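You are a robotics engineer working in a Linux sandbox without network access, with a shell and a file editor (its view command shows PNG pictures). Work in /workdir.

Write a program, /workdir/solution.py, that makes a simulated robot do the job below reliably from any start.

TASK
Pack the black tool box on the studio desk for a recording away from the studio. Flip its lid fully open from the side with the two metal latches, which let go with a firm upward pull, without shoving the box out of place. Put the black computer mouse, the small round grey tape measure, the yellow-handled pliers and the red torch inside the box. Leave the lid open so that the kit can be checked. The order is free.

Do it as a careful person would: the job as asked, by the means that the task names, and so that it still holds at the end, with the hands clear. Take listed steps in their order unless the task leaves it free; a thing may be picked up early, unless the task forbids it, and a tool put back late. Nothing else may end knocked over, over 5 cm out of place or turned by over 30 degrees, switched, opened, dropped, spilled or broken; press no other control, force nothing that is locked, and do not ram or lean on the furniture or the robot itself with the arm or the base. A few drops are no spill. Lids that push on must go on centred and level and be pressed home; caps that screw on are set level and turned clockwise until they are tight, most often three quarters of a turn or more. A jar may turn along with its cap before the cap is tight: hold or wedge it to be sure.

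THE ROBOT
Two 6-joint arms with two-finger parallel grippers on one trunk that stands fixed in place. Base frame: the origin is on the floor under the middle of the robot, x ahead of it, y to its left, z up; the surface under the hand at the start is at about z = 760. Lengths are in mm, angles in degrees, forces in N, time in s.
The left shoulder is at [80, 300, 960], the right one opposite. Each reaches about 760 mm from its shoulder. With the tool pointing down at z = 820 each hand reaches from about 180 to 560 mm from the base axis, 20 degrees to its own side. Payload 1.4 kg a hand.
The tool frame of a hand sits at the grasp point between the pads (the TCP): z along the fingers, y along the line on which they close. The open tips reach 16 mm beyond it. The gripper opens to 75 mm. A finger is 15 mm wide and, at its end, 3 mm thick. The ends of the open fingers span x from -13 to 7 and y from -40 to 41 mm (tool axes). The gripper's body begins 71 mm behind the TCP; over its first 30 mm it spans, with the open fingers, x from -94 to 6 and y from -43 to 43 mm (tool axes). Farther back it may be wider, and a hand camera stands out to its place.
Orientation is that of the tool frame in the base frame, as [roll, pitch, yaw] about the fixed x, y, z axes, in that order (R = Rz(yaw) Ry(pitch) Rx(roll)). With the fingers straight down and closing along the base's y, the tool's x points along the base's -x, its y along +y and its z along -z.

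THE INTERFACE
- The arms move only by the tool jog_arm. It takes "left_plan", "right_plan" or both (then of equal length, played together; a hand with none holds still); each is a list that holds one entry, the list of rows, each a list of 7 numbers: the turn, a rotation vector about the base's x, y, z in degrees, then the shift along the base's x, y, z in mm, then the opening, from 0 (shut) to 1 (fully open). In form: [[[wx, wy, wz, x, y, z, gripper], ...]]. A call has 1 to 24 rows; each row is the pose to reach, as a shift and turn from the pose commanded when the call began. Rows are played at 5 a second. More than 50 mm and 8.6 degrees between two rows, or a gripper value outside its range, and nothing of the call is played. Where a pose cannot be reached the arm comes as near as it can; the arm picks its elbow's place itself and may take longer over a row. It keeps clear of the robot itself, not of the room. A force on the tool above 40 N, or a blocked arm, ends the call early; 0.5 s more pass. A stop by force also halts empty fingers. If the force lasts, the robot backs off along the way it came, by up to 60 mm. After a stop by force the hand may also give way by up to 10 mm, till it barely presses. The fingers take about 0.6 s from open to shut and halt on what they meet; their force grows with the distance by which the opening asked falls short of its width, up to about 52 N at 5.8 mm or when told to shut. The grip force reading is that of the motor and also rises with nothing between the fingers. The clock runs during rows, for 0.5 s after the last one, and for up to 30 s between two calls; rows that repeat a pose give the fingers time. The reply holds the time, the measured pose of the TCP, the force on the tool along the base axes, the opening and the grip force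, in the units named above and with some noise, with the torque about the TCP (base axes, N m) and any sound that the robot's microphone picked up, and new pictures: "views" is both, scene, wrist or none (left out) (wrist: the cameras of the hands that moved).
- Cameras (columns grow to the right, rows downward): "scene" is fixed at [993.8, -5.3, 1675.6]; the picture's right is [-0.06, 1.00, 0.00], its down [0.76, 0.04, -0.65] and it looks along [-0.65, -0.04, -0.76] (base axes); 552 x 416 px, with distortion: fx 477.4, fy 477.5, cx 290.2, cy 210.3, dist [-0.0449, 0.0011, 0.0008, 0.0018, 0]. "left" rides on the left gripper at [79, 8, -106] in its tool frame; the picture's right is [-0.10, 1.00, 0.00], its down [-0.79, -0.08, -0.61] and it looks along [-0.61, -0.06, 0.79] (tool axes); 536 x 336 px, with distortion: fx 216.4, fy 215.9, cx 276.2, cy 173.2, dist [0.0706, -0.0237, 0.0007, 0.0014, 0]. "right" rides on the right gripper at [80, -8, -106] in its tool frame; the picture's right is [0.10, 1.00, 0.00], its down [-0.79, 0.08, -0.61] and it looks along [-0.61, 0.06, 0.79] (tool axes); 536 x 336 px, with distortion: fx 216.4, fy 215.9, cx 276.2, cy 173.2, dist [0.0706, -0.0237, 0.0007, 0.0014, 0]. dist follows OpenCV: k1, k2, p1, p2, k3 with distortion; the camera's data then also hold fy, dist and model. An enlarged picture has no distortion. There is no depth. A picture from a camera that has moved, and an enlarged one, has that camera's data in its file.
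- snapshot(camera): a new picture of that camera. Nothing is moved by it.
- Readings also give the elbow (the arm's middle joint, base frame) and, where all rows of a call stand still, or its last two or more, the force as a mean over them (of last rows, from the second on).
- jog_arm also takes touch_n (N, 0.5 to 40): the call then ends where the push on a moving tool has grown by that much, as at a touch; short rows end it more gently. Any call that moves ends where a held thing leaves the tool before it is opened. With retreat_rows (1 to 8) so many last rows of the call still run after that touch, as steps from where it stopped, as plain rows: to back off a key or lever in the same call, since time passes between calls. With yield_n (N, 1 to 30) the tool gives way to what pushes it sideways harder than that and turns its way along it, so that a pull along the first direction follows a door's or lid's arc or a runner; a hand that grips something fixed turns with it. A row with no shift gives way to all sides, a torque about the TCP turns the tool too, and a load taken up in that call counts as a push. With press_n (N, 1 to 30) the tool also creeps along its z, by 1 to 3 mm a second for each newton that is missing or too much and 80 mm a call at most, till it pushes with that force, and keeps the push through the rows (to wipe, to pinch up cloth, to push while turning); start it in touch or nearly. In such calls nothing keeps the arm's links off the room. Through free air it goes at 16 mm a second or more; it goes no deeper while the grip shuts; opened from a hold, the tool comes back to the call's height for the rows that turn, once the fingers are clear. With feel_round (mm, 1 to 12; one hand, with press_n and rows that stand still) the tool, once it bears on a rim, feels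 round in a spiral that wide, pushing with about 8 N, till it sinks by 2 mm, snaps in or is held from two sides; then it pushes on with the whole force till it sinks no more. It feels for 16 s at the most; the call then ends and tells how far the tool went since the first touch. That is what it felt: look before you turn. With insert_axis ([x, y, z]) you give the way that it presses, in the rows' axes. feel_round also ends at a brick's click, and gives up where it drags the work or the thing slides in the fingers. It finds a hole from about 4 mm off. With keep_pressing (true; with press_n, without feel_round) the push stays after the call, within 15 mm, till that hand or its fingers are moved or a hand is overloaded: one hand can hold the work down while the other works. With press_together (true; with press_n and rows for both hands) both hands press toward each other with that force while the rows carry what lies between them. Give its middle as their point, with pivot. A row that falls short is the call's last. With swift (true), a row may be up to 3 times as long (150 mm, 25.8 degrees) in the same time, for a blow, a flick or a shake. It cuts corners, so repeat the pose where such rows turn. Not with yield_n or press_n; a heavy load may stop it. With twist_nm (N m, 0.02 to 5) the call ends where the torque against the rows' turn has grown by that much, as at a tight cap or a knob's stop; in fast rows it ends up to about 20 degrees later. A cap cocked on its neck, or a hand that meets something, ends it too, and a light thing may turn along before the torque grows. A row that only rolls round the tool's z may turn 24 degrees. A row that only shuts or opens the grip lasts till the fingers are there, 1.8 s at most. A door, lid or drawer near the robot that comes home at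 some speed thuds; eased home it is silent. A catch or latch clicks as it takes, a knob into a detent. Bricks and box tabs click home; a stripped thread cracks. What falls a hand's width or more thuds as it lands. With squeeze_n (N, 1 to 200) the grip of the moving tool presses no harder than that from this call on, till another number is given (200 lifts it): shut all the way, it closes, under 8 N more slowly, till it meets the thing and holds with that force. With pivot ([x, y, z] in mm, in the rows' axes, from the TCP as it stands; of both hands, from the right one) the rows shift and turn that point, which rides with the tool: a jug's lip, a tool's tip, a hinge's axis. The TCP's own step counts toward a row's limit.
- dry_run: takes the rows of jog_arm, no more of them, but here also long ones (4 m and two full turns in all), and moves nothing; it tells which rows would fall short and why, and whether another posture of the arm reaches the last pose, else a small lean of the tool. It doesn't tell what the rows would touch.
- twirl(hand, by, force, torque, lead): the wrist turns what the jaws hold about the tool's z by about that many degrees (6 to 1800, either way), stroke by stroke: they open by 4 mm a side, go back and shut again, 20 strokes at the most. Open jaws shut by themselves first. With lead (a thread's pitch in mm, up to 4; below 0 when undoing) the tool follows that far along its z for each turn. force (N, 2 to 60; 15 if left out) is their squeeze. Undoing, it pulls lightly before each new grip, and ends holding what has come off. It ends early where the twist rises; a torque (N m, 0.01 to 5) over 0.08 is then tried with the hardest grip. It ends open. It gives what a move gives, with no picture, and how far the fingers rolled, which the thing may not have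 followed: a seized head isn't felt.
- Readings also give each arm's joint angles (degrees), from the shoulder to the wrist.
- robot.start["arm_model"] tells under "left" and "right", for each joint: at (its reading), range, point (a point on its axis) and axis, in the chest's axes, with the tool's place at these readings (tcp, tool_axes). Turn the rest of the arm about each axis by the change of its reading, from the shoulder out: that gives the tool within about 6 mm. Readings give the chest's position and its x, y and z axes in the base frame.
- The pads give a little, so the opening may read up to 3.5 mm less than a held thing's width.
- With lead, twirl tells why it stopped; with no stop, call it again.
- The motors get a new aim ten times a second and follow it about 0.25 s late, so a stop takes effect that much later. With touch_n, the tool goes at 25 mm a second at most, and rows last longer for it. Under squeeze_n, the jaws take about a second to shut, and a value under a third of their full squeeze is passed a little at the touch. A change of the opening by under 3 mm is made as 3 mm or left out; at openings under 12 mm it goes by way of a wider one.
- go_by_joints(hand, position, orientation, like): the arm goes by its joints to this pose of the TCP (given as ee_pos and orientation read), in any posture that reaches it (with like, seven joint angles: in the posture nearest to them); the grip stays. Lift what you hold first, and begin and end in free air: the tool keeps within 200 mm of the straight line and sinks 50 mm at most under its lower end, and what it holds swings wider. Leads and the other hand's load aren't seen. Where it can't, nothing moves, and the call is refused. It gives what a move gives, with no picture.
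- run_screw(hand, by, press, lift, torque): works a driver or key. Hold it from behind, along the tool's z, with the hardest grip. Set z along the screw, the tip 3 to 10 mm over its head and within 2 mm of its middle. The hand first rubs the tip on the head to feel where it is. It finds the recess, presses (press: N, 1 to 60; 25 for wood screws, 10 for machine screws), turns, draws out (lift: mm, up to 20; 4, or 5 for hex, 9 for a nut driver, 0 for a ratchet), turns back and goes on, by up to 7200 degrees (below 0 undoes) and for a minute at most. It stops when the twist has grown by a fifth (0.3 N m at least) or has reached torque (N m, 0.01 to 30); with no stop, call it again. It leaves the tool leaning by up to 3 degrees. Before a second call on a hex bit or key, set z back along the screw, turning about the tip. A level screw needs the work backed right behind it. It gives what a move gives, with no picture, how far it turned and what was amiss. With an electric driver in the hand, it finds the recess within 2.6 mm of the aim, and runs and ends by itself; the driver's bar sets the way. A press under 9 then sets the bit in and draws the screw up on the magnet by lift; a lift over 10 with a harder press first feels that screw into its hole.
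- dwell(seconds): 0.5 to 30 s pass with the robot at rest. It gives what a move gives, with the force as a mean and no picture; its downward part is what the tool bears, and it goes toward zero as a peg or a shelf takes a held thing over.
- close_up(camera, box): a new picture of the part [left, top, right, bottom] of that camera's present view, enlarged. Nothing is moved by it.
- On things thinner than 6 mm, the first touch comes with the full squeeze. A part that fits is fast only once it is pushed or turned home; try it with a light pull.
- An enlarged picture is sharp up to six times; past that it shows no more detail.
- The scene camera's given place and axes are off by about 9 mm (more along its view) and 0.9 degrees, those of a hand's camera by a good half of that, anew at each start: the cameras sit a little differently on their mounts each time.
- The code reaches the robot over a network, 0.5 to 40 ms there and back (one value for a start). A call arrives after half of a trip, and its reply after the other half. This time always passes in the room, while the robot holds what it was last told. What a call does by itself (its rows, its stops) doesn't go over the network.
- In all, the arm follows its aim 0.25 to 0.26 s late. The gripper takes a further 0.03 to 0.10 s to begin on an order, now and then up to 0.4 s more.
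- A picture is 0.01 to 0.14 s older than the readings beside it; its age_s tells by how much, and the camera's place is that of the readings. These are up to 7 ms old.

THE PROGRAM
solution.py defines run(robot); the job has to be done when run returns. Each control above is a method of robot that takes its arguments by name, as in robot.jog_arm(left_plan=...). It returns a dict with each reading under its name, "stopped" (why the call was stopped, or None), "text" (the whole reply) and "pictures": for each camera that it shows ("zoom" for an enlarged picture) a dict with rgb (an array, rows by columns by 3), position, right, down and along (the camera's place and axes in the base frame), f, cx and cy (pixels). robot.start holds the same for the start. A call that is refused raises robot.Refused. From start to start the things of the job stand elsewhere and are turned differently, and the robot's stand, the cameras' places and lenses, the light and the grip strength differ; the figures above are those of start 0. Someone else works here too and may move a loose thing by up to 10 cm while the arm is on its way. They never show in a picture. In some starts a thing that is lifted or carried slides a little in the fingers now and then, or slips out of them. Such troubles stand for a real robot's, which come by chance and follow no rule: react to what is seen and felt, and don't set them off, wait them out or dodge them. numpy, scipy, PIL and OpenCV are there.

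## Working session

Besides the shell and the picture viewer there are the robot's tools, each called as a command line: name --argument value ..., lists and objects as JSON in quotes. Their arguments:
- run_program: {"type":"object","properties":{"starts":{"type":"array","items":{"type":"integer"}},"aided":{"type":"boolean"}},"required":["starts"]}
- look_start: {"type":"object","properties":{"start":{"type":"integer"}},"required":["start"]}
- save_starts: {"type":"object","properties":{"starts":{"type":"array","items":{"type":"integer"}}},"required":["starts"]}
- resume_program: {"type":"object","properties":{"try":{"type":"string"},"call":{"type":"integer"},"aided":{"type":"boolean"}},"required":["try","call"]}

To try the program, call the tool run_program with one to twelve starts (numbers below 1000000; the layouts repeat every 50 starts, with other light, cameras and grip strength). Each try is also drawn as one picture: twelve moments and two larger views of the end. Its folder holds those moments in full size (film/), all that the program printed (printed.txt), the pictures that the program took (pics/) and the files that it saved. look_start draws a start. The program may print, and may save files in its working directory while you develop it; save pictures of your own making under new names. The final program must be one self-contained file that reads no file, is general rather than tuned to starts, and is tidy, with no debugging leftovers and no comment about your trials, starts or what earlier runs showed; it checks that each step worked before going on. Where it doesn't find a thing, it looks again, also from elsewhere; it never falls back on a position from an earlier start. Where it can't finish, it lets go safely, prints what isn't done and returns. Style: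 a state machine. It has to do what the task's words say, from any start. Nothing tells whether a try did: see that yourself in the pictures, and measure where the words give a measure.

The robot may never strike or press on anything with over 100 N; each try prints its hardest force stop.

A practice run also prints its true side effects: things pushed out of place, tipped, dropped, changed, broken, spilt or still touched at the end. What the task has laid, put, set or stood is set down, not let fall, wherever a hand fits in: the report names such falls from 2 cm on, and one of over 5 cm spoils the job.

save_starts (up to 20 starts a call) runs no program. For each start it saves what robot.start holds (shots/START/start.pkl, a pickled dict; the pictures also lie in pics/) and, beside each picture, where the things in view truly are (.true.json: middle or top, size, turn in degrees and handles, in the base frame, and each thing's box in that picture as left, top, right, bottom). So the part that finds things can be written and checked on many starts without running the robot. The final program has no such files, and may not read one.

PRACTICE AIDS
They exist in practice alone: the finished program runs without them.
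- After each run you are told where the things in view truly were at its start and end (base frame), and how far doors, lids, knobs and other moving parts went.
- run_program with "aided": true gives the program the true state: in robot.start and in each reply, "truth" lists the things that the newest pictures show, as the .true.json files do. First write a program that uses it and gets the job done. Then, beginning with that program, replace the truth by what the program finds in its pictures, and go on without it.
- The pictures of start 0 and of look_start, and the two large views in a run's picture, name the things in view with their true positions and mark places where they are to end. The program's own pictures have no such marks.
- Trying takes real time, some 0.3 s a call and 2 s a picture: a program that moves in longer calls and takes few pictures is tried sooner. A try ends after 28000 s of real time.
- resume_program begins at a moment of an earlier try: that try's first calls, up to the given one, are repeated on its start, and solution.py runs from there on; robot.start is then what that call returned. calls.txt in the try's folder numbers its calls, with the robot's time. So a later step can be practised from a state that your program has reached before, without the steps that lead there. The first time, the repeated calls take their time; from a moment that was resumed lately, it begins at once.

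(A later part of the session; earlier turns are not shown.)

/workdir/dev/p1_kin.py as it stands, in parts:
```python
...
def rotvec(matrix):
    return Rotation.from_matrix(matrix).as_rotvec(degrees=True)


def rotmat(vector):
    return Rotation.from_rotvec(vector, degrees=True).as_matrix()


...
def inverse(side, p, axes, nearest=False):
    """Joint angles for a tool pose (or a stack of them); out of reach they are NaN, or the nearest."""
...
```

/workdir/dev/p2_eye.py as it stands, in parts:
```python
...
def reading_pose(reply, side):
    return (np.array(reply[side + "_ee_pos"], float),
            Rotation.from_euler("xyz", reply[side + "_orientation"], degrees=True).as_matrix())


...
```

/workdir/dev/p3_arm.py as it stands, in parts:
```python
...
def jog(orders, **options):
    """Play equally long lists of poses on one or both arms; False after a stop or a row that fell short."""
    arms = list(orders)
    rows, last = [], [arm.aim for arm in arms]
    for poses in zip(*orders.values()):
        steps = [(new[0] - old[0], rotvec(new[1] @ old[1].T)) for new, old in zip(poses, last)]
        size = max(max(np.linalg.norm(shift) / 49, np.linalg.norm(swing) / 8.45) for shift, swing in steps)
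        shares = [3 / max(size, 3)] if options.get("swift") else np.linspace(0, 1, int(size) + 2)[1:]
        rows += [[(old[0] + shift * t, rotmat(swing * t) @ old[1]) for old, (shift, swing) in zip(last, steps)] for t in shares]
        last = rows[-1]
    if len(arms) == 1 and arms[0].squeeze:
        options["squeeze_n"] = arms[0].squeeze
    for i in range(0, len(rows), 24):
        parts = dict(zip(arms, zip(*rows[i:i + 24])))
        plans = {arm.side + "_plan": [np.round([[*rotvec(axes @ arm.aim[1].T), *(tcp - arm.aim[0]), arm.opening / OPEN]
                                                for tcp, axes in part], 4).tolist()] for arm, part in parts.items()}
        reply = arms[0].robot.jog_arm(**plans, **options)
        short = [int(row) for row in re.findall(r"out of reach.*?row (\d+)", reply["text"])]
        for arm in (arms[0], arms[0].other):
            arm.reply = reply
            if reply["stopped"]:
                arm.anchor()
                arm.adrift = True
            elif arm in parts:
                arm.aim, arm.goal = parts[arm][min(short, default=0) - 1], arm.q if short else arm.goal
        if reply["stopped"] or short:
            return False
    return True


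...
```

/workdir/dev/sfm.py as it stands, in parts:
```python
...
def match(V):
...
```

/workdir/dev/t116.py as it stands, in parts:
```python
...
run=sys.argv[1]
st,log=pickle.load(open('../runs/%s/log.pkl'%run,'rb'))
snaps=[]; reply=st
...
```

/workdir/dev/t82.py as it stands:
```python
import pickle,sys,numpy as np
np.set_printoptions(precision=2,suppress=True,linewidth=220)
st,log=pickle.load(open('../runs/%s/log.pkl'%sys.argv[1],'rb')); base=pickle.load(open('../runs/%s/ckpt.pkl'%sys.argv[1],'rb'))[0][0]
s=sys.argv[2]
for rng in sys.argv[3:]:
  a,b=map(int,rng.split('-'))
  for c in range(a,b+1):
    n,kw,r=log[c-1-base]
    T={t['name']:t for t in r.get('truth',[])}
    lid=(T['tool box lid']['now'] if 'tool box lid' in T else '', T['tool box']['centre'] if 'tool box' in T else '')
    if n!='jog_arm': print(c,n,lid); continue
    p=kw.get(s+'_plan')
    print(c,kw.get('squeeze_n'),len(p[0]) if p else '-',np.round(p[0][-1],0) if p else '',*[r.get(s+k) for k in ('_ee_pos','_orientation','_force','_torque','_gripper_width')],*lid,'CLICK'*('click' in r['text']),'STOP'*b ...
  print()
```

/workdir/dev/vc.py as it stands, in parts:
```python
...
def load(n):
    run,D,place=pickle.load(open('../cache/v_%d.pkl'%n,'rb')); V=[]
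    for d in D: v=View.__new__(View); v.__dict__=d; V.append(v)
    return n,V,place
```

```bash
cd /workdir/dev; cat > t130.py <<'EOF'
import pickle,glob,re,numpy as np,os
for d in sorted(glob.glob('../runs/0[56]*_start*')):
    if not os.path.exists(d+'/ckpt.pkl') or not os.path.exists(d+'/log.pkl'): continue
    lines=open(d+'/printed.txt').read().split('\n')
    if not any(l.startswith('box fit') for l in lines): continue
    st,log=pickle.load(open(d+'/log.pkl','rb')); ck=pickle.load(open(d+'/ckpt.pkl','rb')); base=ck[0][0]
    out=[]; last=None
    for l in lines:
        if l.startswith('box fit'): last=l
        m=re.match(r'== (\d+) ',l)
        if m and last:
            c=int(m.group(1))-base; a=float(last.split(']')[1].split()[0]); last=None
            if a>50: continue
            for n,k,r in log[:c][::-1]:
                T={t['name']:t for t in r.get('truth',[])}
                if 'tool box lid' in T: out.append((T['tool box lid']['now'],a,int(T.get('tool box',{'yaw':999})['yaw']))); break
    if out: print(d[8:],'yaw',out[0][2],'latched',[a for t,a,_ in out if t<1],'free',[a for t,a,_ in out if t>=1])
EOF
python3 t130.py; sed -n 1,140p p1_kin.py
```

```text
050_start4 yaw -93 latched [] free [3.34]
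050_start7 yaw 92 latched [0.93] free [1.45]
051_start10 yaw 101 latched [1.71] free [4.0, 4.0, 4.0]
051_start7 yaw 89 latched [1.04] free [3.31, 1.87]
059_start20 yaw 89 latched [0.52, 1.04, 1.7, 1.74, 2.55, 1.25, 1.15, 1.76] free []
060_start20 yaw 88 latched [] free [3.67, 3.98, 0.0]
062_start16 yaw -91 latched [] free [1.05, 1.39]
064_start72 yaw -180 latched [] free [3.08]
064_start85 yaw -85 latched [] free [1.06, 1.16]
065_start70 yaw 87 latched [1.28] free [2.49, 3.95]
065_start75 yaw -95 latched [0.08] free [4.0, 2.51, 0.96]
065_start89 yaw 89 latched [] free [2.89, 4.0]
066_start25 yaw -95 latched [] free [3.05]
066_start60 yaw 99 latched [0.81] free [2.37, 2.95]
066_start94 yaw -3 latched [2.27, 2.27] free [3.52, 3.7]
067_start44 yaw -5 latched [3.83] free [4.0, 4.0, 4.0, 4.0, 2.57, 4.0, 3.09, 2.7, 3.21, 2.44, 0.13]
067_start57 yaw 84 latched [] free [1.46, 2.52]
067_start63 yaw 84 latched [1.14, 1.46] free [2.28, 1.89]
069_start44 yaw -3 latched [2.01] free [3.12]
069_start57 yaw 87 latched [] free [3.36]
069_start71 yaw 89 latched [1.01, 0.54, 0.85, 1.37, 0.34, 0.81, 1.33, 0.58, 0.4, 1.81, 1.2] free [3.62, 3.18, 3.45, 3.66]
import copy
import functools
import itertools
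import re

import cv2
import numpy as np
from scipy.spatial.transform import Rotation

DESK = 760.0
OPEN = 75.0
UP = np.array([0.0, 0.0, 1.0])
SIDES = {"left": 1.0, "right": -1.0}
RANDOM = np.random.default_rng(1)


# ---------------------------------------------------------------- geometry

def unit(v):
    v = np.asarray(v, float)
    return v / np.maximum(np.linalg.norm(v, axis=-1, keepdims=True), 1e-9)


def turn(axis, degrees):
    """Rotation matrix (or a stack of them) about an axis."""
    vectors = np.multiply.outer(np.asarray(degrees, float), unit(axis))
    return Rotation.from_rotvec(vectors.reshape(-1, 3), degrees=True).as_matrix().reshape(vectors.shape[:-1] + (3, 3))


def rotvec(matrix):
    return Rotation.from_matrix(matrix).as_rotvec(degrees=True)


def rotmat(vector):
    return Rotation.from_rotvec(vector, degrees=True).as_matrix()


def wrap(degrees, period=360.0):
    return (degrees + period / 2) % period - period / 2


def about(axis, degrees):
    """Rotation matrices about the x (0), y (1) or z (2) axis."""
    angle = np.radians(np.asarray(degrees, float))
    i, j = (axis + 1) % 3, (axis + 2) % 3
    matrix = np.zeros(angle.shape + (3, 3))
    matrix[..., axis, axis] = 1
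    matrix[..., i, i] = matrix[..., j, j] = np.cos(angle)
    matrix[..., j, i], matrix[..., i, j] = np.sin(angle), -np.sin(angle)
    return matrix


def apply(matrix, vector):
    return (matrix @ np.asarray(vector, float)[..., None])[..., 0]


def tool_axes(yaw, tilt=0.0, lean=0.0):
    """Fingers down with the camera behind them, seen along `yaw`; `tilt` swings
    the fingers forward about the closing line, `lean` swings them sideways."""
    return about(2, yaw) @ about(0, lean) @ about(1, 180.0 - np.asarray(tilt))


def grid(*axes):
    return np.stack(np.meshgrid(*axes, indexing="ij"), -1).reshape(-1, len(axes)).astype(float)


def pose_of(frame, point, axes=np.eye(3)):
    """A point and axes given in a frame (origin, axes), in the base frame."""
    return frame[0] + apply(frame[1], point), frame[1] @ axes


def relative(frame):
    """The base frame as seen from a frame."""
    return -frame[0] @ frame[1], frame[1].T


def climb(score, points, spread, rounds=6, keep=8, children=200, low=-np.inf, high=np.inf):
    """Best point and score of a random search that narrows round the best of `points`."""
    values = score(points)
    for i in range(rounds):
        best = np.argsort(-values)[:keep]
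        noise = RANDOM.normal(size=(children, points.shape[1]))
        noise *= (RANDOM.uniform(size=noise.shape) < 0.7) * np.multiply(spread, 0.15 ** (i / rounds))
        new = np.clip(points[RANDOM.choice(best, children)] + noise, low, high)
        points, values = np.vstack([points[best], new]), np.append(values[best], score(new))
    return points[values.argmax()], values.max()


def polish(score, points, spread, rounds=4, children=30, low=-np.inf, high=np.inf):
    """Let each of several points climb to its own nearest peak; returns them and their scores."""
    for i in range(rounds):
        noise = RANDOM.normal(size=(len(points), children, points.shape[1])) * np.multiply(spread, 0.15 ** (i / rounds))
        noise *= (RANDOM.uniform(size=noise.shape) < 0.7) * (np.arange(children) > 0)[:, None]
        trials = np.clip(points[:, None] + noise, low, high)
        values = score(trials.reshape(-1, points.shape[1])).reshape(len(points), children)
        points = trials[np.arange(len(points)), values.argmax(1)]
    return points, values.max(1)


def peaks(points, values, apart, count):
    """Indices of the best points that lie apart from each other."""
    found, left = [], np.argsort(-values)
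    while len(left) and len(found) < count:
        found.append(left[0])
        left = left[np.linalg.norm(points[left] - points[left[0]], axis=1) > apart]
    return found


def search(score, low, high, count=2000, rounds=6):
    """Best point and score between two corners."""
    low, high = np.array(low, float), np.array(high, float)
    points = RANDOM.uniform(low, high, (count, len(low)))
    return climb(score, points, 0.12 * (high - low), rounds, max(count // 200, 8), max(count // 6, 200), low, high)


# -------------------------------------------------------------- kinematics
# Joints: base yaw, shoulder, elbow, wrist pitch, wrist yaw, roll (degrees).

Q_LOW = np.array([-120.0, -88.0, 2.0, -88.0, -88.0, -118.0])
Q_HIGH = np.array([120.0, 118.0, 175.0, 88.0, 88.0, 118.0])
ZEROS = {side: np.zeros(6) for side in SIDES}  # true angles less readings, once calibrated
CAMERA = np.array([80.0, 0.0, -106.0])
SHOULDER, UPPER_ARM, FOREARM, WRIST, HAND, CRANK = 20.0, 264.0, 252.2, 74.0, 166.3, 44.0
FOREARM_BEND = np.arctan2(60.0, 245.0)


def arm_base(side):
    return np.array([60.0, 300.0 * SIDES[side], 960.0])


def forward(side, q):
    """TCP, tool axes and the points (shoulder, elbow, forearm root, wrist, wrist centre, wrist motor)."""
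    yaw, shoulder, elbow, pitch, swing, roll = np.moveaxis(np.radians(q), -1, 0)[..., None]
    out = np.concatenate([np.cos(yaw), np.sin(yaw), 0 * yaw], -1)
    across = np.cross(UP, out)

    def along(angle):
        return np.sin(angle) * out + np.cos(angle) * UP

    slope = shoulder + elbow + pitch
```

```bash
cd /workdir/dev; export OMP_NUM_THREADS=1 OPENBLAS_NUM_THREADS=1; python3 t82.py 069_start44 left 68-104 | cut -c1-200; python3 - <<'EOF'
import pickle
st,log=pickle.load(open('../runs/069_start44/log.pkl','rb'))
for c in list(range(76,103)):
    n,kw,r=log[c-1]
    print(c,r.get('left_joint angles'), (r['stopped'] or '')[:200])
EOF
```

```text
68 200 3 [0. 0. 0. 0. 0. 0. 1.] [475.8, 100.8, 975.8] [179.6, 12.8, 177.8] [-2.9, 2.3, -1.7] [-0.05, 0.01, -0.01] 50.0 -0.0 [480.0, 91.0, 821.0]  
69 200 7 [ -2.   0.  -1.   5.  -1. -19.   1.] [481.4, 100.9, 962.0] [-178.6, 13.3, 178.2] [1.7, -2.2, 2.6] [0.03, 0.05, 0.04] 50.0 -0.0 [480.0, 91.0, 821.0]  
70 200 4 [  0.   1.   0.   2.  -1. -15.   0.] [483.5, 100.7, 953.8] [-178.3, 13.1, 178.2] [-1.7, 0.6, 2.4] [-0.01, -0.07, 0.02] 29.0 -0.0 [480.0, 91.0, 822.0]  
71 2 5 [  2.   4.  -0.  -9.   5. -22.   0.] [482.9, 98.9, 953.0] [-178.1, 12.9, 177.8] [-1.1, 1.0, 8.1] [-0.03, -0.08, -0.01] 23.4 -0.0 [480.0, 91.0, 822.0]  
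72 200 3 [0. 0. 0. 0. 0. 0. 0.] [483.1, 98.8, 953.1] [-178.0, 13.0, 177.6] [-2.9, 1.1, 8.3] [-0.24, -0.29, -0.01] 22.0 -0.0 [480.0, 91.0, 822.0]  
73 200 6 [ -8. -14.  -1.  24. -17.  94.   0.] [483.0, 98.5, 958.5] [-177.8, 12.3, 177.3] [-4.6, 2.3, -18.2] [0.06, 0.13, -0.01] 22.0 0.1 [476.0, 95.0, 823.0]  
74 200 2 [-0. -0.  0. -0.  1.  3.  0.] [482.8, 98.8, 958.5] [-177.8, 12.3, 177.4] [-3.5, 1.7, -18.6] [0.08, 0.14, 0.0] 22.0 0.1 [476.0, 95.0, 823.0]  
75 200 2 [-0. -0.  0. -0.  0.  3.  0.] [482.5, 99.1, 958.6] [-177.8, 12.3, 177.4] [-0.8, 0.3, -17.4] [0.09, 0.18, 0.01] 22.0 0.1 [476.0, 95.0, 824.0]  
76 200 2 [-0. -0.  0.  0.  0.  3.  0.] [481.7, 100.2, 961.6] [-177.8, 12.2, 177.4] [1.7, -1.6, -16.5] [0.12, 0.26, -0.03] 22.0 0.1 [474.0, 96.0, 827.0]  
77 14 3 [  4.   9.  -0. -12.   7. -50.   0.] [478.4, 101.2, 957.3] [-178.3, 11.1, 177.2] [5.6, -3.8, -3.1] [0.17, 0.12, -0.06] 22.2 0.0 [473.0, 95.0, 822.0]  
78 14 7 [-1. -0.  0. -3.  4. -8.  0.] [476.8, 102.3, 955.2] [-177.0, 12.1, 177.6] [4.5, -3.1, -0.9] [0.21, 0.02, 0.08] 22.2 -0.0 [473.0, 95.0, 822.0]  
79 14 3 [0. 0. 0. 0. 0. 0. 0.] [476.8, 102.3, 955.2] [-177.0, 12.0, 177.6] [3.8, -4.0, -0.8] [0.32, 0.06, 0.1] 22.2 -0.0 [473.0, 95.0, 822.0]  
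80 200 3 [0. 0. 0. 0. 0. 0. 1.] [476.3, 102.1, 955.1] [-177.2, 12.0, 177.5] [0.8, -1.2, 0.5] [-0.02, -0.02, -0.02] 50.2 -0.0 [473.0, 95.0, 822.0]  
81 200 2 [  4.   2.   1. -10.   0.  -6.   1.] [473.4, 102.3, 961.4] [179.1, 9.2, 177.3] [6.6, -3.3, 2.4] [0.03, 0.06, -0.02] 50.2 -0.0 [473.0, 95.0, 822.0]  
82 200 4 [  0.   1.  -0.   2.  -1. -19.   0.] [475.7, 101.3, 955.5] [179.4, 9.8, 177.7] [-1.1, 1.3, 3.5] [0.01, -0.05, 0.04] 29.1 -0.0 [473.0, 95.0, 822.0]  
83 2 5 [ 1.  1. -0. -3.  2. -8.  0.] [475.8, 100.4, 955.7] [179.3, 9.8, 177.4] [-2.1, 2.0, 5.6] [-0.1, -0.06, -0.06] 22.4 -0.0 [473.0, 95.0, 822.0]  
84 18 3 [0. 0. 0. 0. 0. 0. 0.] [475.6, 100.3, 955.6] [179.3, 9.8, 177.3] [-1.5, 1.2, 5.6] [-0.09, -0.12, -0.05] 22.2 -0.0 [473.0, 95.0, 822.0]  
85 18 5 [-6. -2. -0.  7. -0. 44.  0.] [479.2, 101.1, 958.4] [-177.6, 7.8, 177.3] [13.2, -6.2, 0.8] [0.25, 0.15, -0.02] 22.2 -0.0 [473.0, 97.0, 822.0]  
86 18 5 [-3. -2.  0.  1.  1. 14.  0.] [480.6, 100.8, 959.9] [-175.4, 8.0, 177.8] [-0.3, -2.1, -10.3] [0.13, 0.07, -0.01] 22.3 0.1 [472.0, 97.0, 822.0]  
87 18 5 [-2. -0. -0.  1.  1.  5.  0.] [478.9, 104.6, 962.1] [-174.9, 6.9, 178.0] [7.2, -4.4, -8.3] [0.19, 0.2, -0.03] 22.3 0.1 [469.0, 102.0, 822.0]  
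88 18 5 [-1.  0. -0.  0.  1.  2.  0.] [478.2, 105.1, 961.4] [-173.8, 6.5, 178.2] [-0.6, -0.6, -11.8] [0.14, 0.07, -0.04] 22.3 0.1 [469.0, 102.0, 822.0]  
89 14 2 [  4.   6.  -1.  -2.  -3. -26.   0.] [477.9, 106.0, 962.1] [-174.2, 6.4, 178.2] [3.8, -2.0, -8.1] [0.08, 0.04, 0.01] 22.3 0.0 [469.0, 103.0, 822.0]  
90 14 9 [ 6. -3.  1. -3.  1. -5.  0.] [471.7, 107.8, 959.4] [-178.9, 8.5, 177.3] [3.1, -2.0, -8.0] [0.09, 0.13, -0.13] 22.2 0.0 [469.0, 103.0, 822.0]  
91 14 3 [-0.  0. -0.  0.  0.  0.  0.] [471.6, 107.5, 959.4] [-179.0, 8.5, 177.3] [1.0, 0.0, -8.5] [-0.02, 0.15, -0.15] 22.2 0.0 [469.0, 103.0, 822.0]  
92 200 3 [0. 0. 0. 0. 0. 0. 1.] [470.6, 108.5, 958.5] [-179.1, 8.3, 177.3] [-1.8, 0.3, -1.0] [0.03, 0.0, 0.0] 50.2 -0.0 [469.0, 103.0, 822.0]  
93 200 13 [  0.  -1.  -0.  -6.   4. -10.   1.] [470.4, 108.6, 964.8] [-179.4, 7.7, 177.2] [7.8, -4.3, 4.2] [0.04, 0.08, 0.02] 50.2 -0.0 [469.0, 103.0, 822.0]  
94 200 24 [-0. -1.  0.  1. -1. -1.  0.] [468.9, 109.4, 961.1] [-179.6, 7.1, 177.2] [5.8, -2.3, 1.8] [0.02, 0.05, 0.0] 29.1 -0.0 [469.0, 103.0, 822.0]  
95 2 5 [  2.   4.  -0.  -6.   4. -23.   0.] [466.9, 108.7, 957.7] [-179.8, 6.4, 177.1] [9.1, -3.8, 4.8] [-0.02, -0.03, 0.01] 25.4 -0.0 [469.0, 104.0, 822.0]  STOP
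96 200 3 [  2.   2.   0.  -4.   3. -16.   0.] [466.3, 109.0, 957.0] [179.9, 6.2, 177.0] [0.6, 0.1, 5.4] [0.1, 0.1, 0.02] 21.9 -0.0 [469.0, 104.0, 822.0]  
97 200 3 [-1. -2. -0.  2. -3. 14.  0.] [467.7, 106.3, 960.6] [-179.7, 6.9, 176.9] [9.5, -4.6, 5.1] [-0.04, 0.03, 0.06] 34.9 -0.0 [469.0, 104.0, 822.0]  
98 200 13 [ -7. -14.  -0.  45. -23.  48.   0.] [512.5, 86.3, 1004.2] [-174.4, 20.7, 178.4] [-2.7, 1.4, -1.6] [-0.07, -0.08, 0.0] 34.9 -0.0 [469.0, 104.0, 822.0]  
99 None -  [510.1, 87.3, 995.1] [-175.1, 19.1, 178.1] [4.6, -2.3, -0.5] [0.07, 0.08, -0.02] 34.9 -0.0 [469.0, 104.0, 822.0]  
100 None -  [509.7, 87.1, 998.3] [-174.8, 19.6, 178.2] [1.7, 0.0, -0.1] [0.05, 0.09, -0.03] 34.9 -0.0 [469.0, 104.0, 822.0]  
101 200 20 [ -70.   32.   79. -160.  191.  106.    1.] [355.8, 278.1, 1098.3] [-145.4, -43.6, -97.9] [-2.2, -1.7, -2.9] [0.05, -0.06, -0.02] 74.9 -0.0 [469.0, 104.0, 822.0]  STOP
102 200 2 [ -1.   4.   4. -37. -15.  -1.   1.] [320.9, 262.3, 1101.3] [-150.4, -44.7, -90.8] [2.7, 1.0, -0.5] [0.01, -0.1, -0.06] 74.9 -0.0 [469.0, 104.0, 822.0]  
103 200 1 [ 0. -0. -0. -0.  1. -3.  1.] [319.0, 263.4, 1097.4] [-151.1, -45.0, -90.1] [0.4, -2.5, -2.1] [0.17, 0.06, 0.02] 74.9 -0.0 [469.0, 104.0, 822.0]  
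104 snapshot (-0.0, [469.0, 104.0, 822.0])

76 [24.3, 46.8, 0.0, 42.1, 79.0, 92.5, 21.2] 
77 [24.4, 47.1, 0.0, 42.4, 79.6, 92.5, 21.1] 
78 [24.0, 43.7, 0.0, 49.0, 75.0, 91.6, 21.1] 
79 [24.0, 43.7, 0.0, 49.0, 75.0, 91.6, 21.1] 
80 [24.1, 43.8, 0.0, 48.8, 75.2, 91.8, 21.1] 
81 [25.1, 50.8, 0.0, 34.8, 86.2, 94.3, 22.2] 
82 [25.0, 49.6, 0.0, 38.2, 83.3, 94.4, 22.5] 
83 [25.2, 50.0, 0.0, 37.6, 83.6, 94.4, 22.3] 
84 [25.2, 49.9, 0.0, 37.8, 83.5, 94.4, 22.2] 
85 [23.6, 54.2, 0.0, 29.1, 88.5, 90.5, 20.8] 
86 [22.9, 52.5, 0.0, 32.1, 86.3, 88.5, 20.5] 
87 [22.3, 53.2, 0.0, 30.5, 88.1, 87.6, 20.1] 
88 [21.8, 52.5, 0.0, 32.1, 87.3, 86.4, 19.9] 
89 [21.9, 53.0, 0.0, 30.9, 88.2, 86.7, 19.9] 
90 [23.8, 48.2, 0.0, 40.0, 83.4, 92.0, 20.9] 
91 [23.9, 48.3, 0.0, 39.9, 83.5, 92.1, 21.0] 
92 [23.8, 48.1, 0.0, 40.4, 83.4, 92.2, 20.9] 
93 [23.8, 50.5, 0.0, 34.5, 87.6, 92.2, 20.9] 
94 [23.8, 50.5, 0.0, 35.5, 87.4, 92.2, 20.9] 
95 [23.9, 50.4, 0.0, 36.5, 87.0, 92.1, 20.9] stopped in row 3 (left hand): the force on the tool passed its limit at 40 N (the readings are from after the stop); the commanded pose is now the measured one
96 [24.0, 50.7, 0.0, 36.0, 87.5, 92.4, 20.9] 
97 [24.2, 50.8, 0.0, 35.0, 87.6, 92.2, 21.0] 
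98 [24.3, 54.7, 0.0, 17.7, 86.2, 92.6, 21.2] 
99 [24.3, 55.9, 0.0, 17.3, 87.2, 92.6, 21.2] 
100 [24.3, 53.9, 0.0, 20.6, 85.4, 92.6, 21.2] 
101 [-27.9, -8.5, 0.0, 108.0, 68.2, 37.6, 74.5] stopped in row 20 (left hand): the arm was blocked; the commanded pose is now the measured one
102 [-28.1, -18.0, 0.0, 113.9, 71.5, 39.3, 79.5] 
```

```bash
cd /workdir/dev; sed -n 140,323p p1_kin.py
```

```text
    slope = shoulder + elbow + pitch
    p_shoulder = arm_base(side) + SHOULDER * out
    p_elbow = p_shoulder + UPPER_ARM * along(shoulder)
    p_wrist = p_elbow + FOREARM * along(shoulder + elbow - FOREARM_BEND)
    p_centre = p_wrist + WRIST * along(slope)
    z = np.cos(swing) * along(slope) + np.sin(swing) * across
    x0 = along(slope + np.pi / 2)
    x = np.cos(roll) * x0 + np.sin(roll) * np.cross(z, x0)
    p_root = p_elbow + 60 * along(shoulder + elbow - np.pi / 2)
    points = np.stack([p_shoulder, p_elbow, p_root, p_wrist, p_centre, p_centre - 84 * x0], -2)
    return p_centre + HAND * z + CRANK * x, np.stack([x, np.cross(z, x), z], -1), points


def inverse(side, p, axes, nearest=False):
    """Joint angles for a tool pose (or a stack of them); out of reach they are NaN, or the nearest."""
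    x, z = axes[..., 0], axes[..., 2]
    w = p - HAND * z - CRANK * x - arm_base(side)
    x, z = np.broadcast_to(x, w.shape), np.broadcast_to(z, w.shape)
    yaw = np.arctan2(w[..., 1], w[..., 0])
    out = np.stack([np.cos(yaw), np.sin(yaw), 0 * yaw], -1)
    swing = np.arcsin(np.clip((z * np.cross(UP, out)).sum(-1), -1, 1))
    slope = np.arctan2((z * out).sum(-1), z[..., 2]) % (2 * np.pi)
    r = (w * out).sum(-1) - WRIST * np.sin(slope) - SHOULDER
    h = w[..., 2] - WRIST * np.cos(slope)
    cosine = (r * r + h * h - UPPER_ARM ** 2 - FOREARM ** 2) / (2 * UPPER_ARM * FOREARM)
    bend = np.arccos(np.clip(cosine, -1, 1) if nearest else np.where(abs(cosine) <= 1, cosine, np.nan))
    shoulder = np.arctan2(r, h) - np.arctan2(FOREARM * np.sin(bend), UPPER_ARM + FOREARM * np.cos(bend))
    elbow = bend + FOREARM_BEND
    x0 = np.cos(slope)[..., None] * out - np.sin(slope)[..., None] * UP
    roll = np.arctan2((x * np.cross(z, x0)).sum(-1), (x * x0).sum(-1))
    return np.degrees(np.stack([yaw, shoulder, elbow, slope - shoulder - elbow, swing, roll], -1))


def swung(side, q, shift):
    """The posture in which the three big joints alone have moved the fingertips by `shift`."""
    def tips(q):
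        tcp, axes, _ = forward(side, q)
        return tcp + 16 * axes[..., 2]

    target, nudges = tips(q) + shift, np.eye(3, 6)
    for _ in range(3):
        levers = (tips(q[..., None, :] + 0.01 * nudges) - tips(q)[..., None, :]) / 0.01
        damped = levers @ np.swapaxes(levers, -1, -2) + 0.1 * np.eye(3)
        q = q + apply(np.linalg.inv(np.nan_to_num(damped, nan=0.0) + 1e-9 * np.eye(3)) @ levers, target - tips(q)) @ nudges
    return q


def joint_room(side, q):
    """Degrees left to the nearest joint limit or to the stretched elbow."""
    q = q - ZEROS[side]
    room = np.minimum(q - Q_LOW, Q_HIGH - q).min(-1)
    return np.nan_to_num(np.minimum(room, (q[..., 2] - 25.0) / 2), nan=-99.0)


# -------------------------------------------------------------- collisions

class Solid:
    """A box with rounded edges; with zero half sizes also a capsule or a ball."""

    def __init__(self, centre, half=(0, 0, 0), axes=np.eye(3), radius=0.0):
        self.centre, self.half = np.asarray(centre, float), np.asarray(half, float)
        self.axes, self.radius = axes, radius

    def distance(self, points):
        d = abs((points - self.centre) @ self.axes) - self.half
        outside = np.maximum(d, 0)
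        return np.sqrt((outside * outside).sum(-1)) + np.minimum(d.max(-1), 0) - self.radius

    def hides(self, eye, points):
        start, ray = (eye - self.centre) @ self.axes, (points - eye) @ self.axes + 1e-9
        a, b = (-self.half - self.radius - start) / ray, (self.half + self.radius - start) / ray
        return np.maximum(np.minimum(a, b).max(-1), 0) < np.minimum(np.maximum(a, b).min(-1), 1)


class Balls:
    """Several balls as one obstacle."""

    def __init__(self, centres, radii):
        self.centres, self.radii = centres, radii

    def distance(self, points):
        squares = (points * points).sum(-1)[..., None] - 2 * points @ self.centres.T + (self.centres ** 2).sum(-1)
        return (np.sqrt(np.maximum(squares, 0)) - self.radii).min(-1)


DESK_TOP = Solid([700, 0, DESK - 100], [1500, 1500, 100])
CHEST = Solid([50, 0, 835], [128, 445, 40])
MAST = Solid([0, 0, 1300], [0, 0, 450], radius=40)


def hand_balls(opening):
    """Balls (x, y, z, radius) in the tool frame that cover fingers, body and camera."""
    finger = [(2, 12, 4), (-6, 12, 4), (1, -2, 5), (-16, -2, 5), (-1, -20, 7), (-30, -20, 7),
              (-3, -42, 10), (-27, -42, 10), (-51, -42, 10), (-6, -68, 13), (-44, -68, 13), (-82, -68, 13)]
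    balls = [(x, s * (opening / 2 + r - 2), z, r) for x, z, r in finger for s in (-1, 1)]
    balls += [(x, y, -86, 18) for x in (-12, -76) for y in (-27, 0, 27)]
    balls += [(-44, 0, -120, 33), (2, 0, -126, 9), (26, 0, -123, 9), (52, 0, -120, 9), (84, 0, -113, 22)]
    return np.array(balls, float)


ARM_MIX = np.array([(1 - t, t, 0, 0, 0, 0) for t in (0.4, 0.6, 0.8, 1.0)]
                   + [(0, 0, 1 - t, t, 0, 0) for t in np.linspace(0, 1, 8)]
                   + [(0, 0, 0, 0.5, 0.5, 0), (0, 0, 0, 0, 1, 0), (0, 0, 0, 0, 0.45, 0.55), (0, 0, 0, 0, 0, 1)])
ARM_RADII = np.array([40] * 4 + [36] + [32] * 5 + [36, 42, 36, 35, 39, 39], float)


def arm_balls(side, q, hand):
    """Centres (..., n, 3) and radii (n) of balls over the whole arm; `hand` are those in the tool frame."""
    tcp, axes, points = forward(side, q)
    centres = [tcp[..., None, :] + hand[:, :3] @ np.swapaxes(axes, -1, -2), ARM_MIX @ points]
    return np.concatenate(centres, -2), np.concatenate([hand[:, 3], ARM_RADII])


def gap(centres, radii, solids):
    return np.min([(solid.distance(centres) - radii).min(-1) for solid in solids], 0)


def clearance(side, q, hand, solids):
    """Smallest gap in mm between the arm and the solids, or the hand and its own shoulder, for each posture."""
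    centres, radii = arm_balls(side, np.nan_to_num(q), hand)
    shoulder = gap(centres[..., :len(hand), :], hand[:, 3], [Solid(arm_base(side), radius=66)])
    return np.where(np.isnan(q).any(-1), -99.0, np.minimum(gap(centres, radii, solids), shoulder))


def straddle(point, axes, opening, floor):
    """How far back along the fingers the TCP must stay from a point for their tips to clear a floor."""
    tips = hand_balls(opening)[:8]
    lowest = (axes[..., 2, :] @ tips[:, :3].T - tips[:, 3]).min(-1)
    return np.maximum(floor - lowest - point[..., 2], 0) / np.maximum(-axes[..., 2, 2], 0.1)


Q_WEIGHT = np.array([1.0, 1.0, 0.8, 0.6, 0.5, 0.3])


def joint_line(a, b, step=2.0):
    count = int(np.linalg.norm((b - a) * Q_WEIGHT) / step) + 1
    return a + (b - a) * np.linspace(0, 1, count + 1)[:, None]


def find_path(start, goal, is_free, rounds=1200):
    """Corners of a free path in joint space (two random trees, then short cuts), or None."""
    def passable(a, b):
        return is_free(joint_line(a, b)).all()

    if passable(start, goal):
        return [start, goal]
    trees = [([start], [None]), ([goal], [None])]

    def grow(tree, target):
        nodes, parents = tree
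        near = int(np.argmin(np.linalg.norm((np.array(nodes) - target) * Q_WEIGHT, axis=1)))
        line = joint_line(nodes[near], target)
        free = np.append(is_free(line), False)
        reach = int(np.argmin(free)) - 1
        if reach > 0:
            nodes.append(line[reach] if reach == len(line) - 1 else line[(reach + 1) * 2 // 3])
            parents.append(near)
        return reach > 0, reach == len(line) - 1

    def branch(tree):
        nodes, parents = tree
        index, out = len(nodes) - 1, []
        while index is not None:
            out.append(nodes[index])
            index = parents[index]
        return out

    for i in range(rounds):
        middle = start + (goal - start) * RANDOM.uniform()
        spread = np.array([15, 25, 25, 30, 20, 20]) * (0.5 + min(i / 150, 1.5))
        target = np.clip(middle + RANDOM.normal(size=6) * spread, Q_LOW + 5, Q_HIGH - 5)
        first, second = trees[i % 2], trees[1 - i % 2]
        if grow(first, target)[0] and grow(second, first[0][-1])[1]:
            break
    else:
        return None
    path = branch(trees[0])[::-1] + branch(trees[1])[1:]
    for _ in range(40):
        i, j = sorted(RANDOM.choice(len(path) - 1, 2))
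        a = path[i] + (path[i + 1] - path[i]) * RANDOM.uniform()
        b = path[j] + (path[j + 1] - path[j]) * RANDOM.uniform()
        if i < j and passable(a, b):
            path = path[:i + 1] + [a, b] + path[j + 1:]
    return path
```

```bash
cd /workdir/dev; export OMP_NUM_THREADS=1 OPENBLAS_NUM_THREADS=1; cat > t131.py <<'EOF'
# integrate the commanded pose from the plans and show it in joint space beside the readings
from off import *
run,side,a,b=sys.argv[1],sys.argv[2],int(sys.argv[3]),int(sys.argv[4])
st,log=pickle.load(open('../runs/%s/log.pkl'%run,'rb'))
aim=reading_pose(st,side)
for c,(n,kw,r) in enumerate(log,1):
    if n!='jog_arm': continue
    p=kw.get(side+'_plan'); short=[int(x) for x in re.findall(r"out of reach.*?row (\d+)", r["text"])]
    if r['stopped']: aim=reading_pose(r,side)
    elif p:
        w=np.array(p[0][min(short,default=0)-1]); aim=(aim[0]+w[3:6],rotmat(w[:3])@aim[1])
    if a<=c<=b and p:
        m=reading_pose(r,side)
        print(c,'cmd',inverse(side,*aim,nearest=True),'read',inverse(side,*m,nearest=True),'d',m[0]-aim[0],rotvec(m[1]@aim[1].T),'STOP'*bool(r['stopped']),[l[l.index('out of'):] for l in r['text'].split('\n') if 'out of reach' in l] or '')
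EOF
python3 t131.py 069_start44 left 66 104
```

```text
66 cmd [-25.6  48.1  36.9  83.9   5.4 -22.8] read [-25.6  47.8  35.9  84.2   5.  -22.4] d [ 0.7 -1.   6.3] [-0.6 -0.7 -0.4]  
67 cmd [-25.2  46.7  38.1  83.1   5.4 -22.9] read [-25.4  46.9  38.5  83.    5.4 -22.7] d [-1.3 -1.4 -3.3] [ 0.2  0.5 -0.3]  
68 cmd [-25.2  46.7  38.1  83.1   5.4 -22.9] read [-25.4  47.   38.3  83.1   5.4 -22.7] d [-1.2 -1.4 -3.1] [ 0.2  0.5 -0.3]  
69 cmd [-24.4  45.6  44.6  77.2   3.3 -21.9] read [-24.6  45.2  44.8  77.2   3.8 -22.2] d [-0.7 -0.4  1.8] [ 0.3 -0.3  0.2]  
70 cmd [-24.4  46.8  45.9  75.6   3.3 -21.8] read [-24.4  45.4  46.4  75.5   3.4 -22. ] d [-0.7  0.1  8.9] [-0.4 -1.   0.2]  
71 cmd [-24.4  48.9  47.2  76.8   3.7 -21.7] read [-24.5  45.6  46.2  75.5   3.1 -21.8] d [ 7.8 -7.  29.9] [-2.8 -4.8 -0.2]  
72 cmd [-24.4  48.9  47.2  76.8   3.7 -21.7] read [-24.5  45.4  46.4  75.3   3.  -21.6] d [ 8.  -7.1 30. ] [-2.9 -4.9 -0.4]  
73 cmd [-24.3  42.1  38.8  75.7   1.7 -21.6] read [-24.4  47.   42.4  78.4   2.5 -21.2] d [-16.5   9.3 -58.4] [ 5.4  9.8 -0.2]  
74 cmd [-24.3  41.6  38.8  75.7   1.7 -21.6] read [-24.4  46.9  42.6  78.2   2.5 -21.3] d [-16.6   9.  -61.8] [ 5.5 10.2 -0.2]  
75 cmd [-24.2  41.3  38.8  75.7   1.7 -21.6] read [-24.4  46.7  42.9  78.1   2.5 -21.3] d [-16.8   8.9 -65. ] [ 5.7 10.6 -0.2]  
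76 cmd [-24.2  41.   38.6  75.7   1.7 -21.6] read [-24.3  46.7  42.2  78.9   2.4 -21.2] d [-17.7   9.8 -65.4] [ 5.9 11.2 -0.2]  
77 cmd [-24.1  45.5  40.9  78.2   1.7 -21. ] read [-24.3  47.   42.7  79.4   2.5 -21.1] d [ -9.3   4.3 -19.6] [2.4 3.7 0.1]  
78 cmd [-23.5  42.1  48.9  73.1   0.8 -20.7] read [-24.   43.6  49.1  74.9   1.6 -21.1] d [ -8.4   1.8 -13.7] [2.1 3.  0.1]  
79 cmd [-23.5  42.1  48.9  73.1   0.8 -20.7] read [-24.   43.8  48.9  75.1   1.6 -21.1] d [ -8.4   1.8 -13.7] [2.1 3.1 0.1]  
80 cmd [-23.5  42.1  48.9  73.1   0.8 -20.7] read [-24.1  43.8  48.9  75.1   1.8 -21.1] d [ -8.9   1.6 -13.8] [2.3 3.  0. ]  ["out of reach, approached as far as the arm can: row 1 (row 1: the arm can't take that pose from this posture; short by 0.0 mm and 4.0 degrees)"]
81 cmd [-25.   43.3  47.9  76.    3.9 -22.3] read [-25.1  50.9  34.5  86.4   4.3 -22.1] d [-2.1  1.6 -1. ] [ 2.3  3.9 -0.2]  
82 cmd [-24.9  44.7  49.8  74.    3.9 -22.2] read [-25.   49.7  38.1  83.4   4.3 -22.4] d [-2.   1.1 11.7] [1.5 2.3 0.2]  
83 cmd [-24.9  45.5  50.2  74.4   4.  -22.1] read [-25.2  50.1  37.4  83.8   4.4 -22.3] d [ 1.3 -1.7 19.7] [ 0.8  0.8 -0. ]  
84 cmd [-24.9  45.5  50.2  74.4   4.  -22.1] read [-25.2  50.   37.5  83.6   4.4 -22.2] d [ 1.1 -1.8 19.6] [ 0.8  0.8 -0.1]  
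85 cmd [-22.8  45.1  40.9  80.   -1.3 -21.1] read [-23.7  54.1  29.3  88.4   0.5 -20.7] d [ -2.1  -0.7 -22.1] [ 4.   4.6 -0.8]  
86 cmd [-22.1  42.4  42.6  78.5  -3.1 -20.8] read [-22.9  52.5  32.2  86.2  -1.5 -20.5] d [ -1.7  -1.6 -34.8] [ 4.3  6.2 -0.8]  
87 cmd [-21.4  41.4  43.5  77.6  -4.6 -20.6] read [-22.3  53.3  30.2  88.3  -2.4 -20.1] d [ -4.1   1.7 -37.8] [ 5.6  7.7 -0.8]  
88 cmd [-20.9  40.8  44.4  77.   -5.9 -20.4] read [-21.8  52.4  32.1  87.2  -3.6 -19.9] d [ -4.8   1.  -40.2] [ 5.7  8.1 -0.9]  
89 cmd [-22.   51.3  30.9  87.   -4.1 -19.8] read [-21.9  52.9  31.1  88.   -3.3 -20. ] d [ -3.1   5.1 -13.5] [1.9 2.4 0.4]  ['out of reach, approached as far as the arm can: row 1 (row 1: joint 4 at its end (1 is at the shoulder); short by 21.0 mm and 6.0 degrees)']
90 cmd [-24.4  46.9  39.8  81.7   2.9 -22. ] read [-23.8  48.3  39.8  83.6   2.  -20.9] d [ -6.2   6.  -11.1] [ 0.7  3.4 -0.7]  
91 cmd [-24.4  46.9  39.8  81.7   2.9 -22. ] read [-23.9  48.4  39.6  83.7   2.1 -20.9] d [ -6.3   5.7 -11.1] [ 0.8  3.4 -0.6]  
92 cmd [-24.4  46.9  39.8  81.7   2.9 -22. ] read [-23.8  48.1  40.4  83.4   2.1 -20.9] d [ -7.3   6.7 -12. ] [ 1.   3.6 -0.6]  ["out of reach, approached as far as the arm can: row 1 (row 1: the arm can't take that pose from this posture; short by 0.0 mm and 6.0 degrees)"]
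93 cmd [-24.   47.   41.6  82.5   2.5 -21.2] read [-23.8  50.5  34.6  87.5   2.2 -20.8] d [-0.2  0.9  2.9] [ 0.4  1.5 -0.3]  ['out of reach, approached as far as the arm can: row 1 (row 1: joint 4 at its end (1 is at the shoulder); short by 17.0 mm and 2.0 degrees)']
94 cmd [-24.   49.6  35.4  87.    2.5 -21.2] read [-23.8  50.3  35.8  87.1   2.2 -20.8] d [-1.5  1.5 -6.9] [ 0.2  1.3 -0.1]  ['out of reach, approached as far as the arm can: row 1 (row 1: joint 4 at its end (1 is at the shoulder); short by 6.0 mm and 1.0 degrees)']
95 cmd [-24.   50.5  36.2  87.2   2.1 -20.9] read [-24.   50.5  36.2  87.2   2.1 -20.9] d [0. 0. 0.] [0. 0. 0.] STOP 
96 cmd [-24.1  51.9  37.6  87.2   2.9 -21.1] read [-24.   50.7  36.1  87.5   2.3 -20.9] d [ 3.4 -2.4 15.2] [-1.6 -2.1 -0.2]  
97 cmd [-24.2  50.9  36.   87.7   2.6 -21.2] read [-24.2  50.9  34.9  87.7   2.2 -21. ] d [ 2.3 -2.4  4.8] [-0.8 -0.9 -0.3]  
98 cmd [-24.4  56.1  15.1  88.    2.3 -21.3] read [-24.3  55.7  15.8  87.3   2.6 -21.2] d [2.2 1.  0.6] [ 0.1 -0.5  0.1]  
101 cmd [ 27.9  -8.4 108.   68.2 -52.4 -74.5] read [ 27.9  -8.4 108.   68.2 -52.4 -74.5] d [0. 0. 0.] [0. 0. 0.] STOP 
102 cmd [ 28.5 -18.2 114.8  71.3 -50.4 -79.2] read [ 28.1 -17.9 113.9  71.5 -50.7 -79.4] d [ 1.6 -1.3  3.8] [-0.3 -0.2 -0.3]  
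103 cmd [ 28.7 -18.2 115.3  70.8 -50.5 -78.6] read [ 28.6 -18.  114.7  71.7 -50.8 -79. ] d [-0.1 -1.1  2.6] [-0.8  0.6  0.1]  
```

```bash
cd /workdir/runs; grep -H "SHORT" 0[56]*/printed.txt | cut -c1-170 | head -60
```

```text
051_start10/printed.txt:  call 244 left  SHORT (row 1: the arm can't take that pose from this posture; short by 0.0 mm and 3.0 degrees)
051_start10/printed.txt:  call 245 left  SHORT (row 3: joint 4 at its end (1 is at the shoulder); short by 6.0 mm and 1.0 degrees)
051_start10/printed.txt:  call 288 left  SHORT (row 9: the arm can't take that pose from this posture; short by 20.0 mm and 3.0 degrees)
051_start10/printed.txt:  call 289 left  SHORT (row 1: the arm can't take that pose from this posture; short by 9.0 mm and 4.0 degrees)
051_start10/printed.txt:  call 360 left  SHORT (row 14: joint 6 at its end (1 is at the shoulder); short by 25.0 mm and 2.0 degrees)
051_start10/printed.txt:  call 361 left  SHORT (row 4: joint 6 at its end (1 is at the shoulder); short by 7.0 mm and 3.0 degrees)
053_start7/printed.txt:  call 578 right SHORT (row 2: the arm would meet the robot's body; short by 10.0 mm and 4.0 degrees)
059_start20/printed.txt:  call 283 left  SHORT (row 1: joint 4 at its end (1 is at the shoulder); short by 5.0 mm and 1.0 degrees)
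061_start16/printed.txt:  call 77 right SHORT (row 9: the arm would meet the robot's body; short by 8.0 mm and 5.0 degrees)
062_start16/printed.txt:  call 233 left  SHORT (row 2: the arm would meet the other arm; short by 6.0 mm and 0.0 degrees)
066_start94/printed.txt:  call 73 left  SHORT (row 1: the arm can't take that pose from this posture; short by 0.0 mm and 4.0 degrees)
066_start94/printed.txt:  call 78 left  SHORT (row 1: joint 4 at its end (1 is at the shoulder); short by 20.0 mm and 3.0 degrees)
066_start94/printed.txt:  call 82 left  SHORT (row 1: joint 4 at its end (1 is at the shoulder); short by 7.0 mm and 2.0 degrees)
067_start44/printed.txt:  call 75 left  SHORT (row 1: the arm can't take that pose from this posture; short by 0.0 mm and 4.0 degrees)
067_start44/printed.txt:  call 206 right SHORT (row 1: the arm can't take that pose from this posture; short by 0.0 mm and 7.0 degrees)
067_start44/printed.txt:  call 207 right SHORT (row 1: the arm can't take that pose from this posture; short by 3.0 mm and 3.0 degrees)
067_start44/printed.txt:  call 208 right SHORT (row 1: the arm can't take that pose from this posture; short by 7.0 mm and 4.0 degrees)
069_start44/printed.txt:  call 80 left  SHORT (row 1: the arm can't take that pose from this posture; short by 0.0 mm and 4.0 degrees)
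069_start44/printed.txt:  call 89 left  SHORT (row 1: joint 4 at its end (1 is at the shoulder); short by 21.0 mm and 6.0 degrees)
069_start44/printed.txt:  call 92 left  SHORT (row 1: the arm can't take that pose from this posture; short by 0.0 mm and 6.0 degrees)
069_start44/printed.txt:  call 93 left  SHORT (row 1: joint 4 at its end (1 is at the shoulder); short by 17.0 mm and 2.0 degrees)
069_start44/printed.txt:  call 94 left  SHORT (row 1: joint 4 at its end (1 is at the shoulder); short by 6.0 mm and 1.0 degrees)
```

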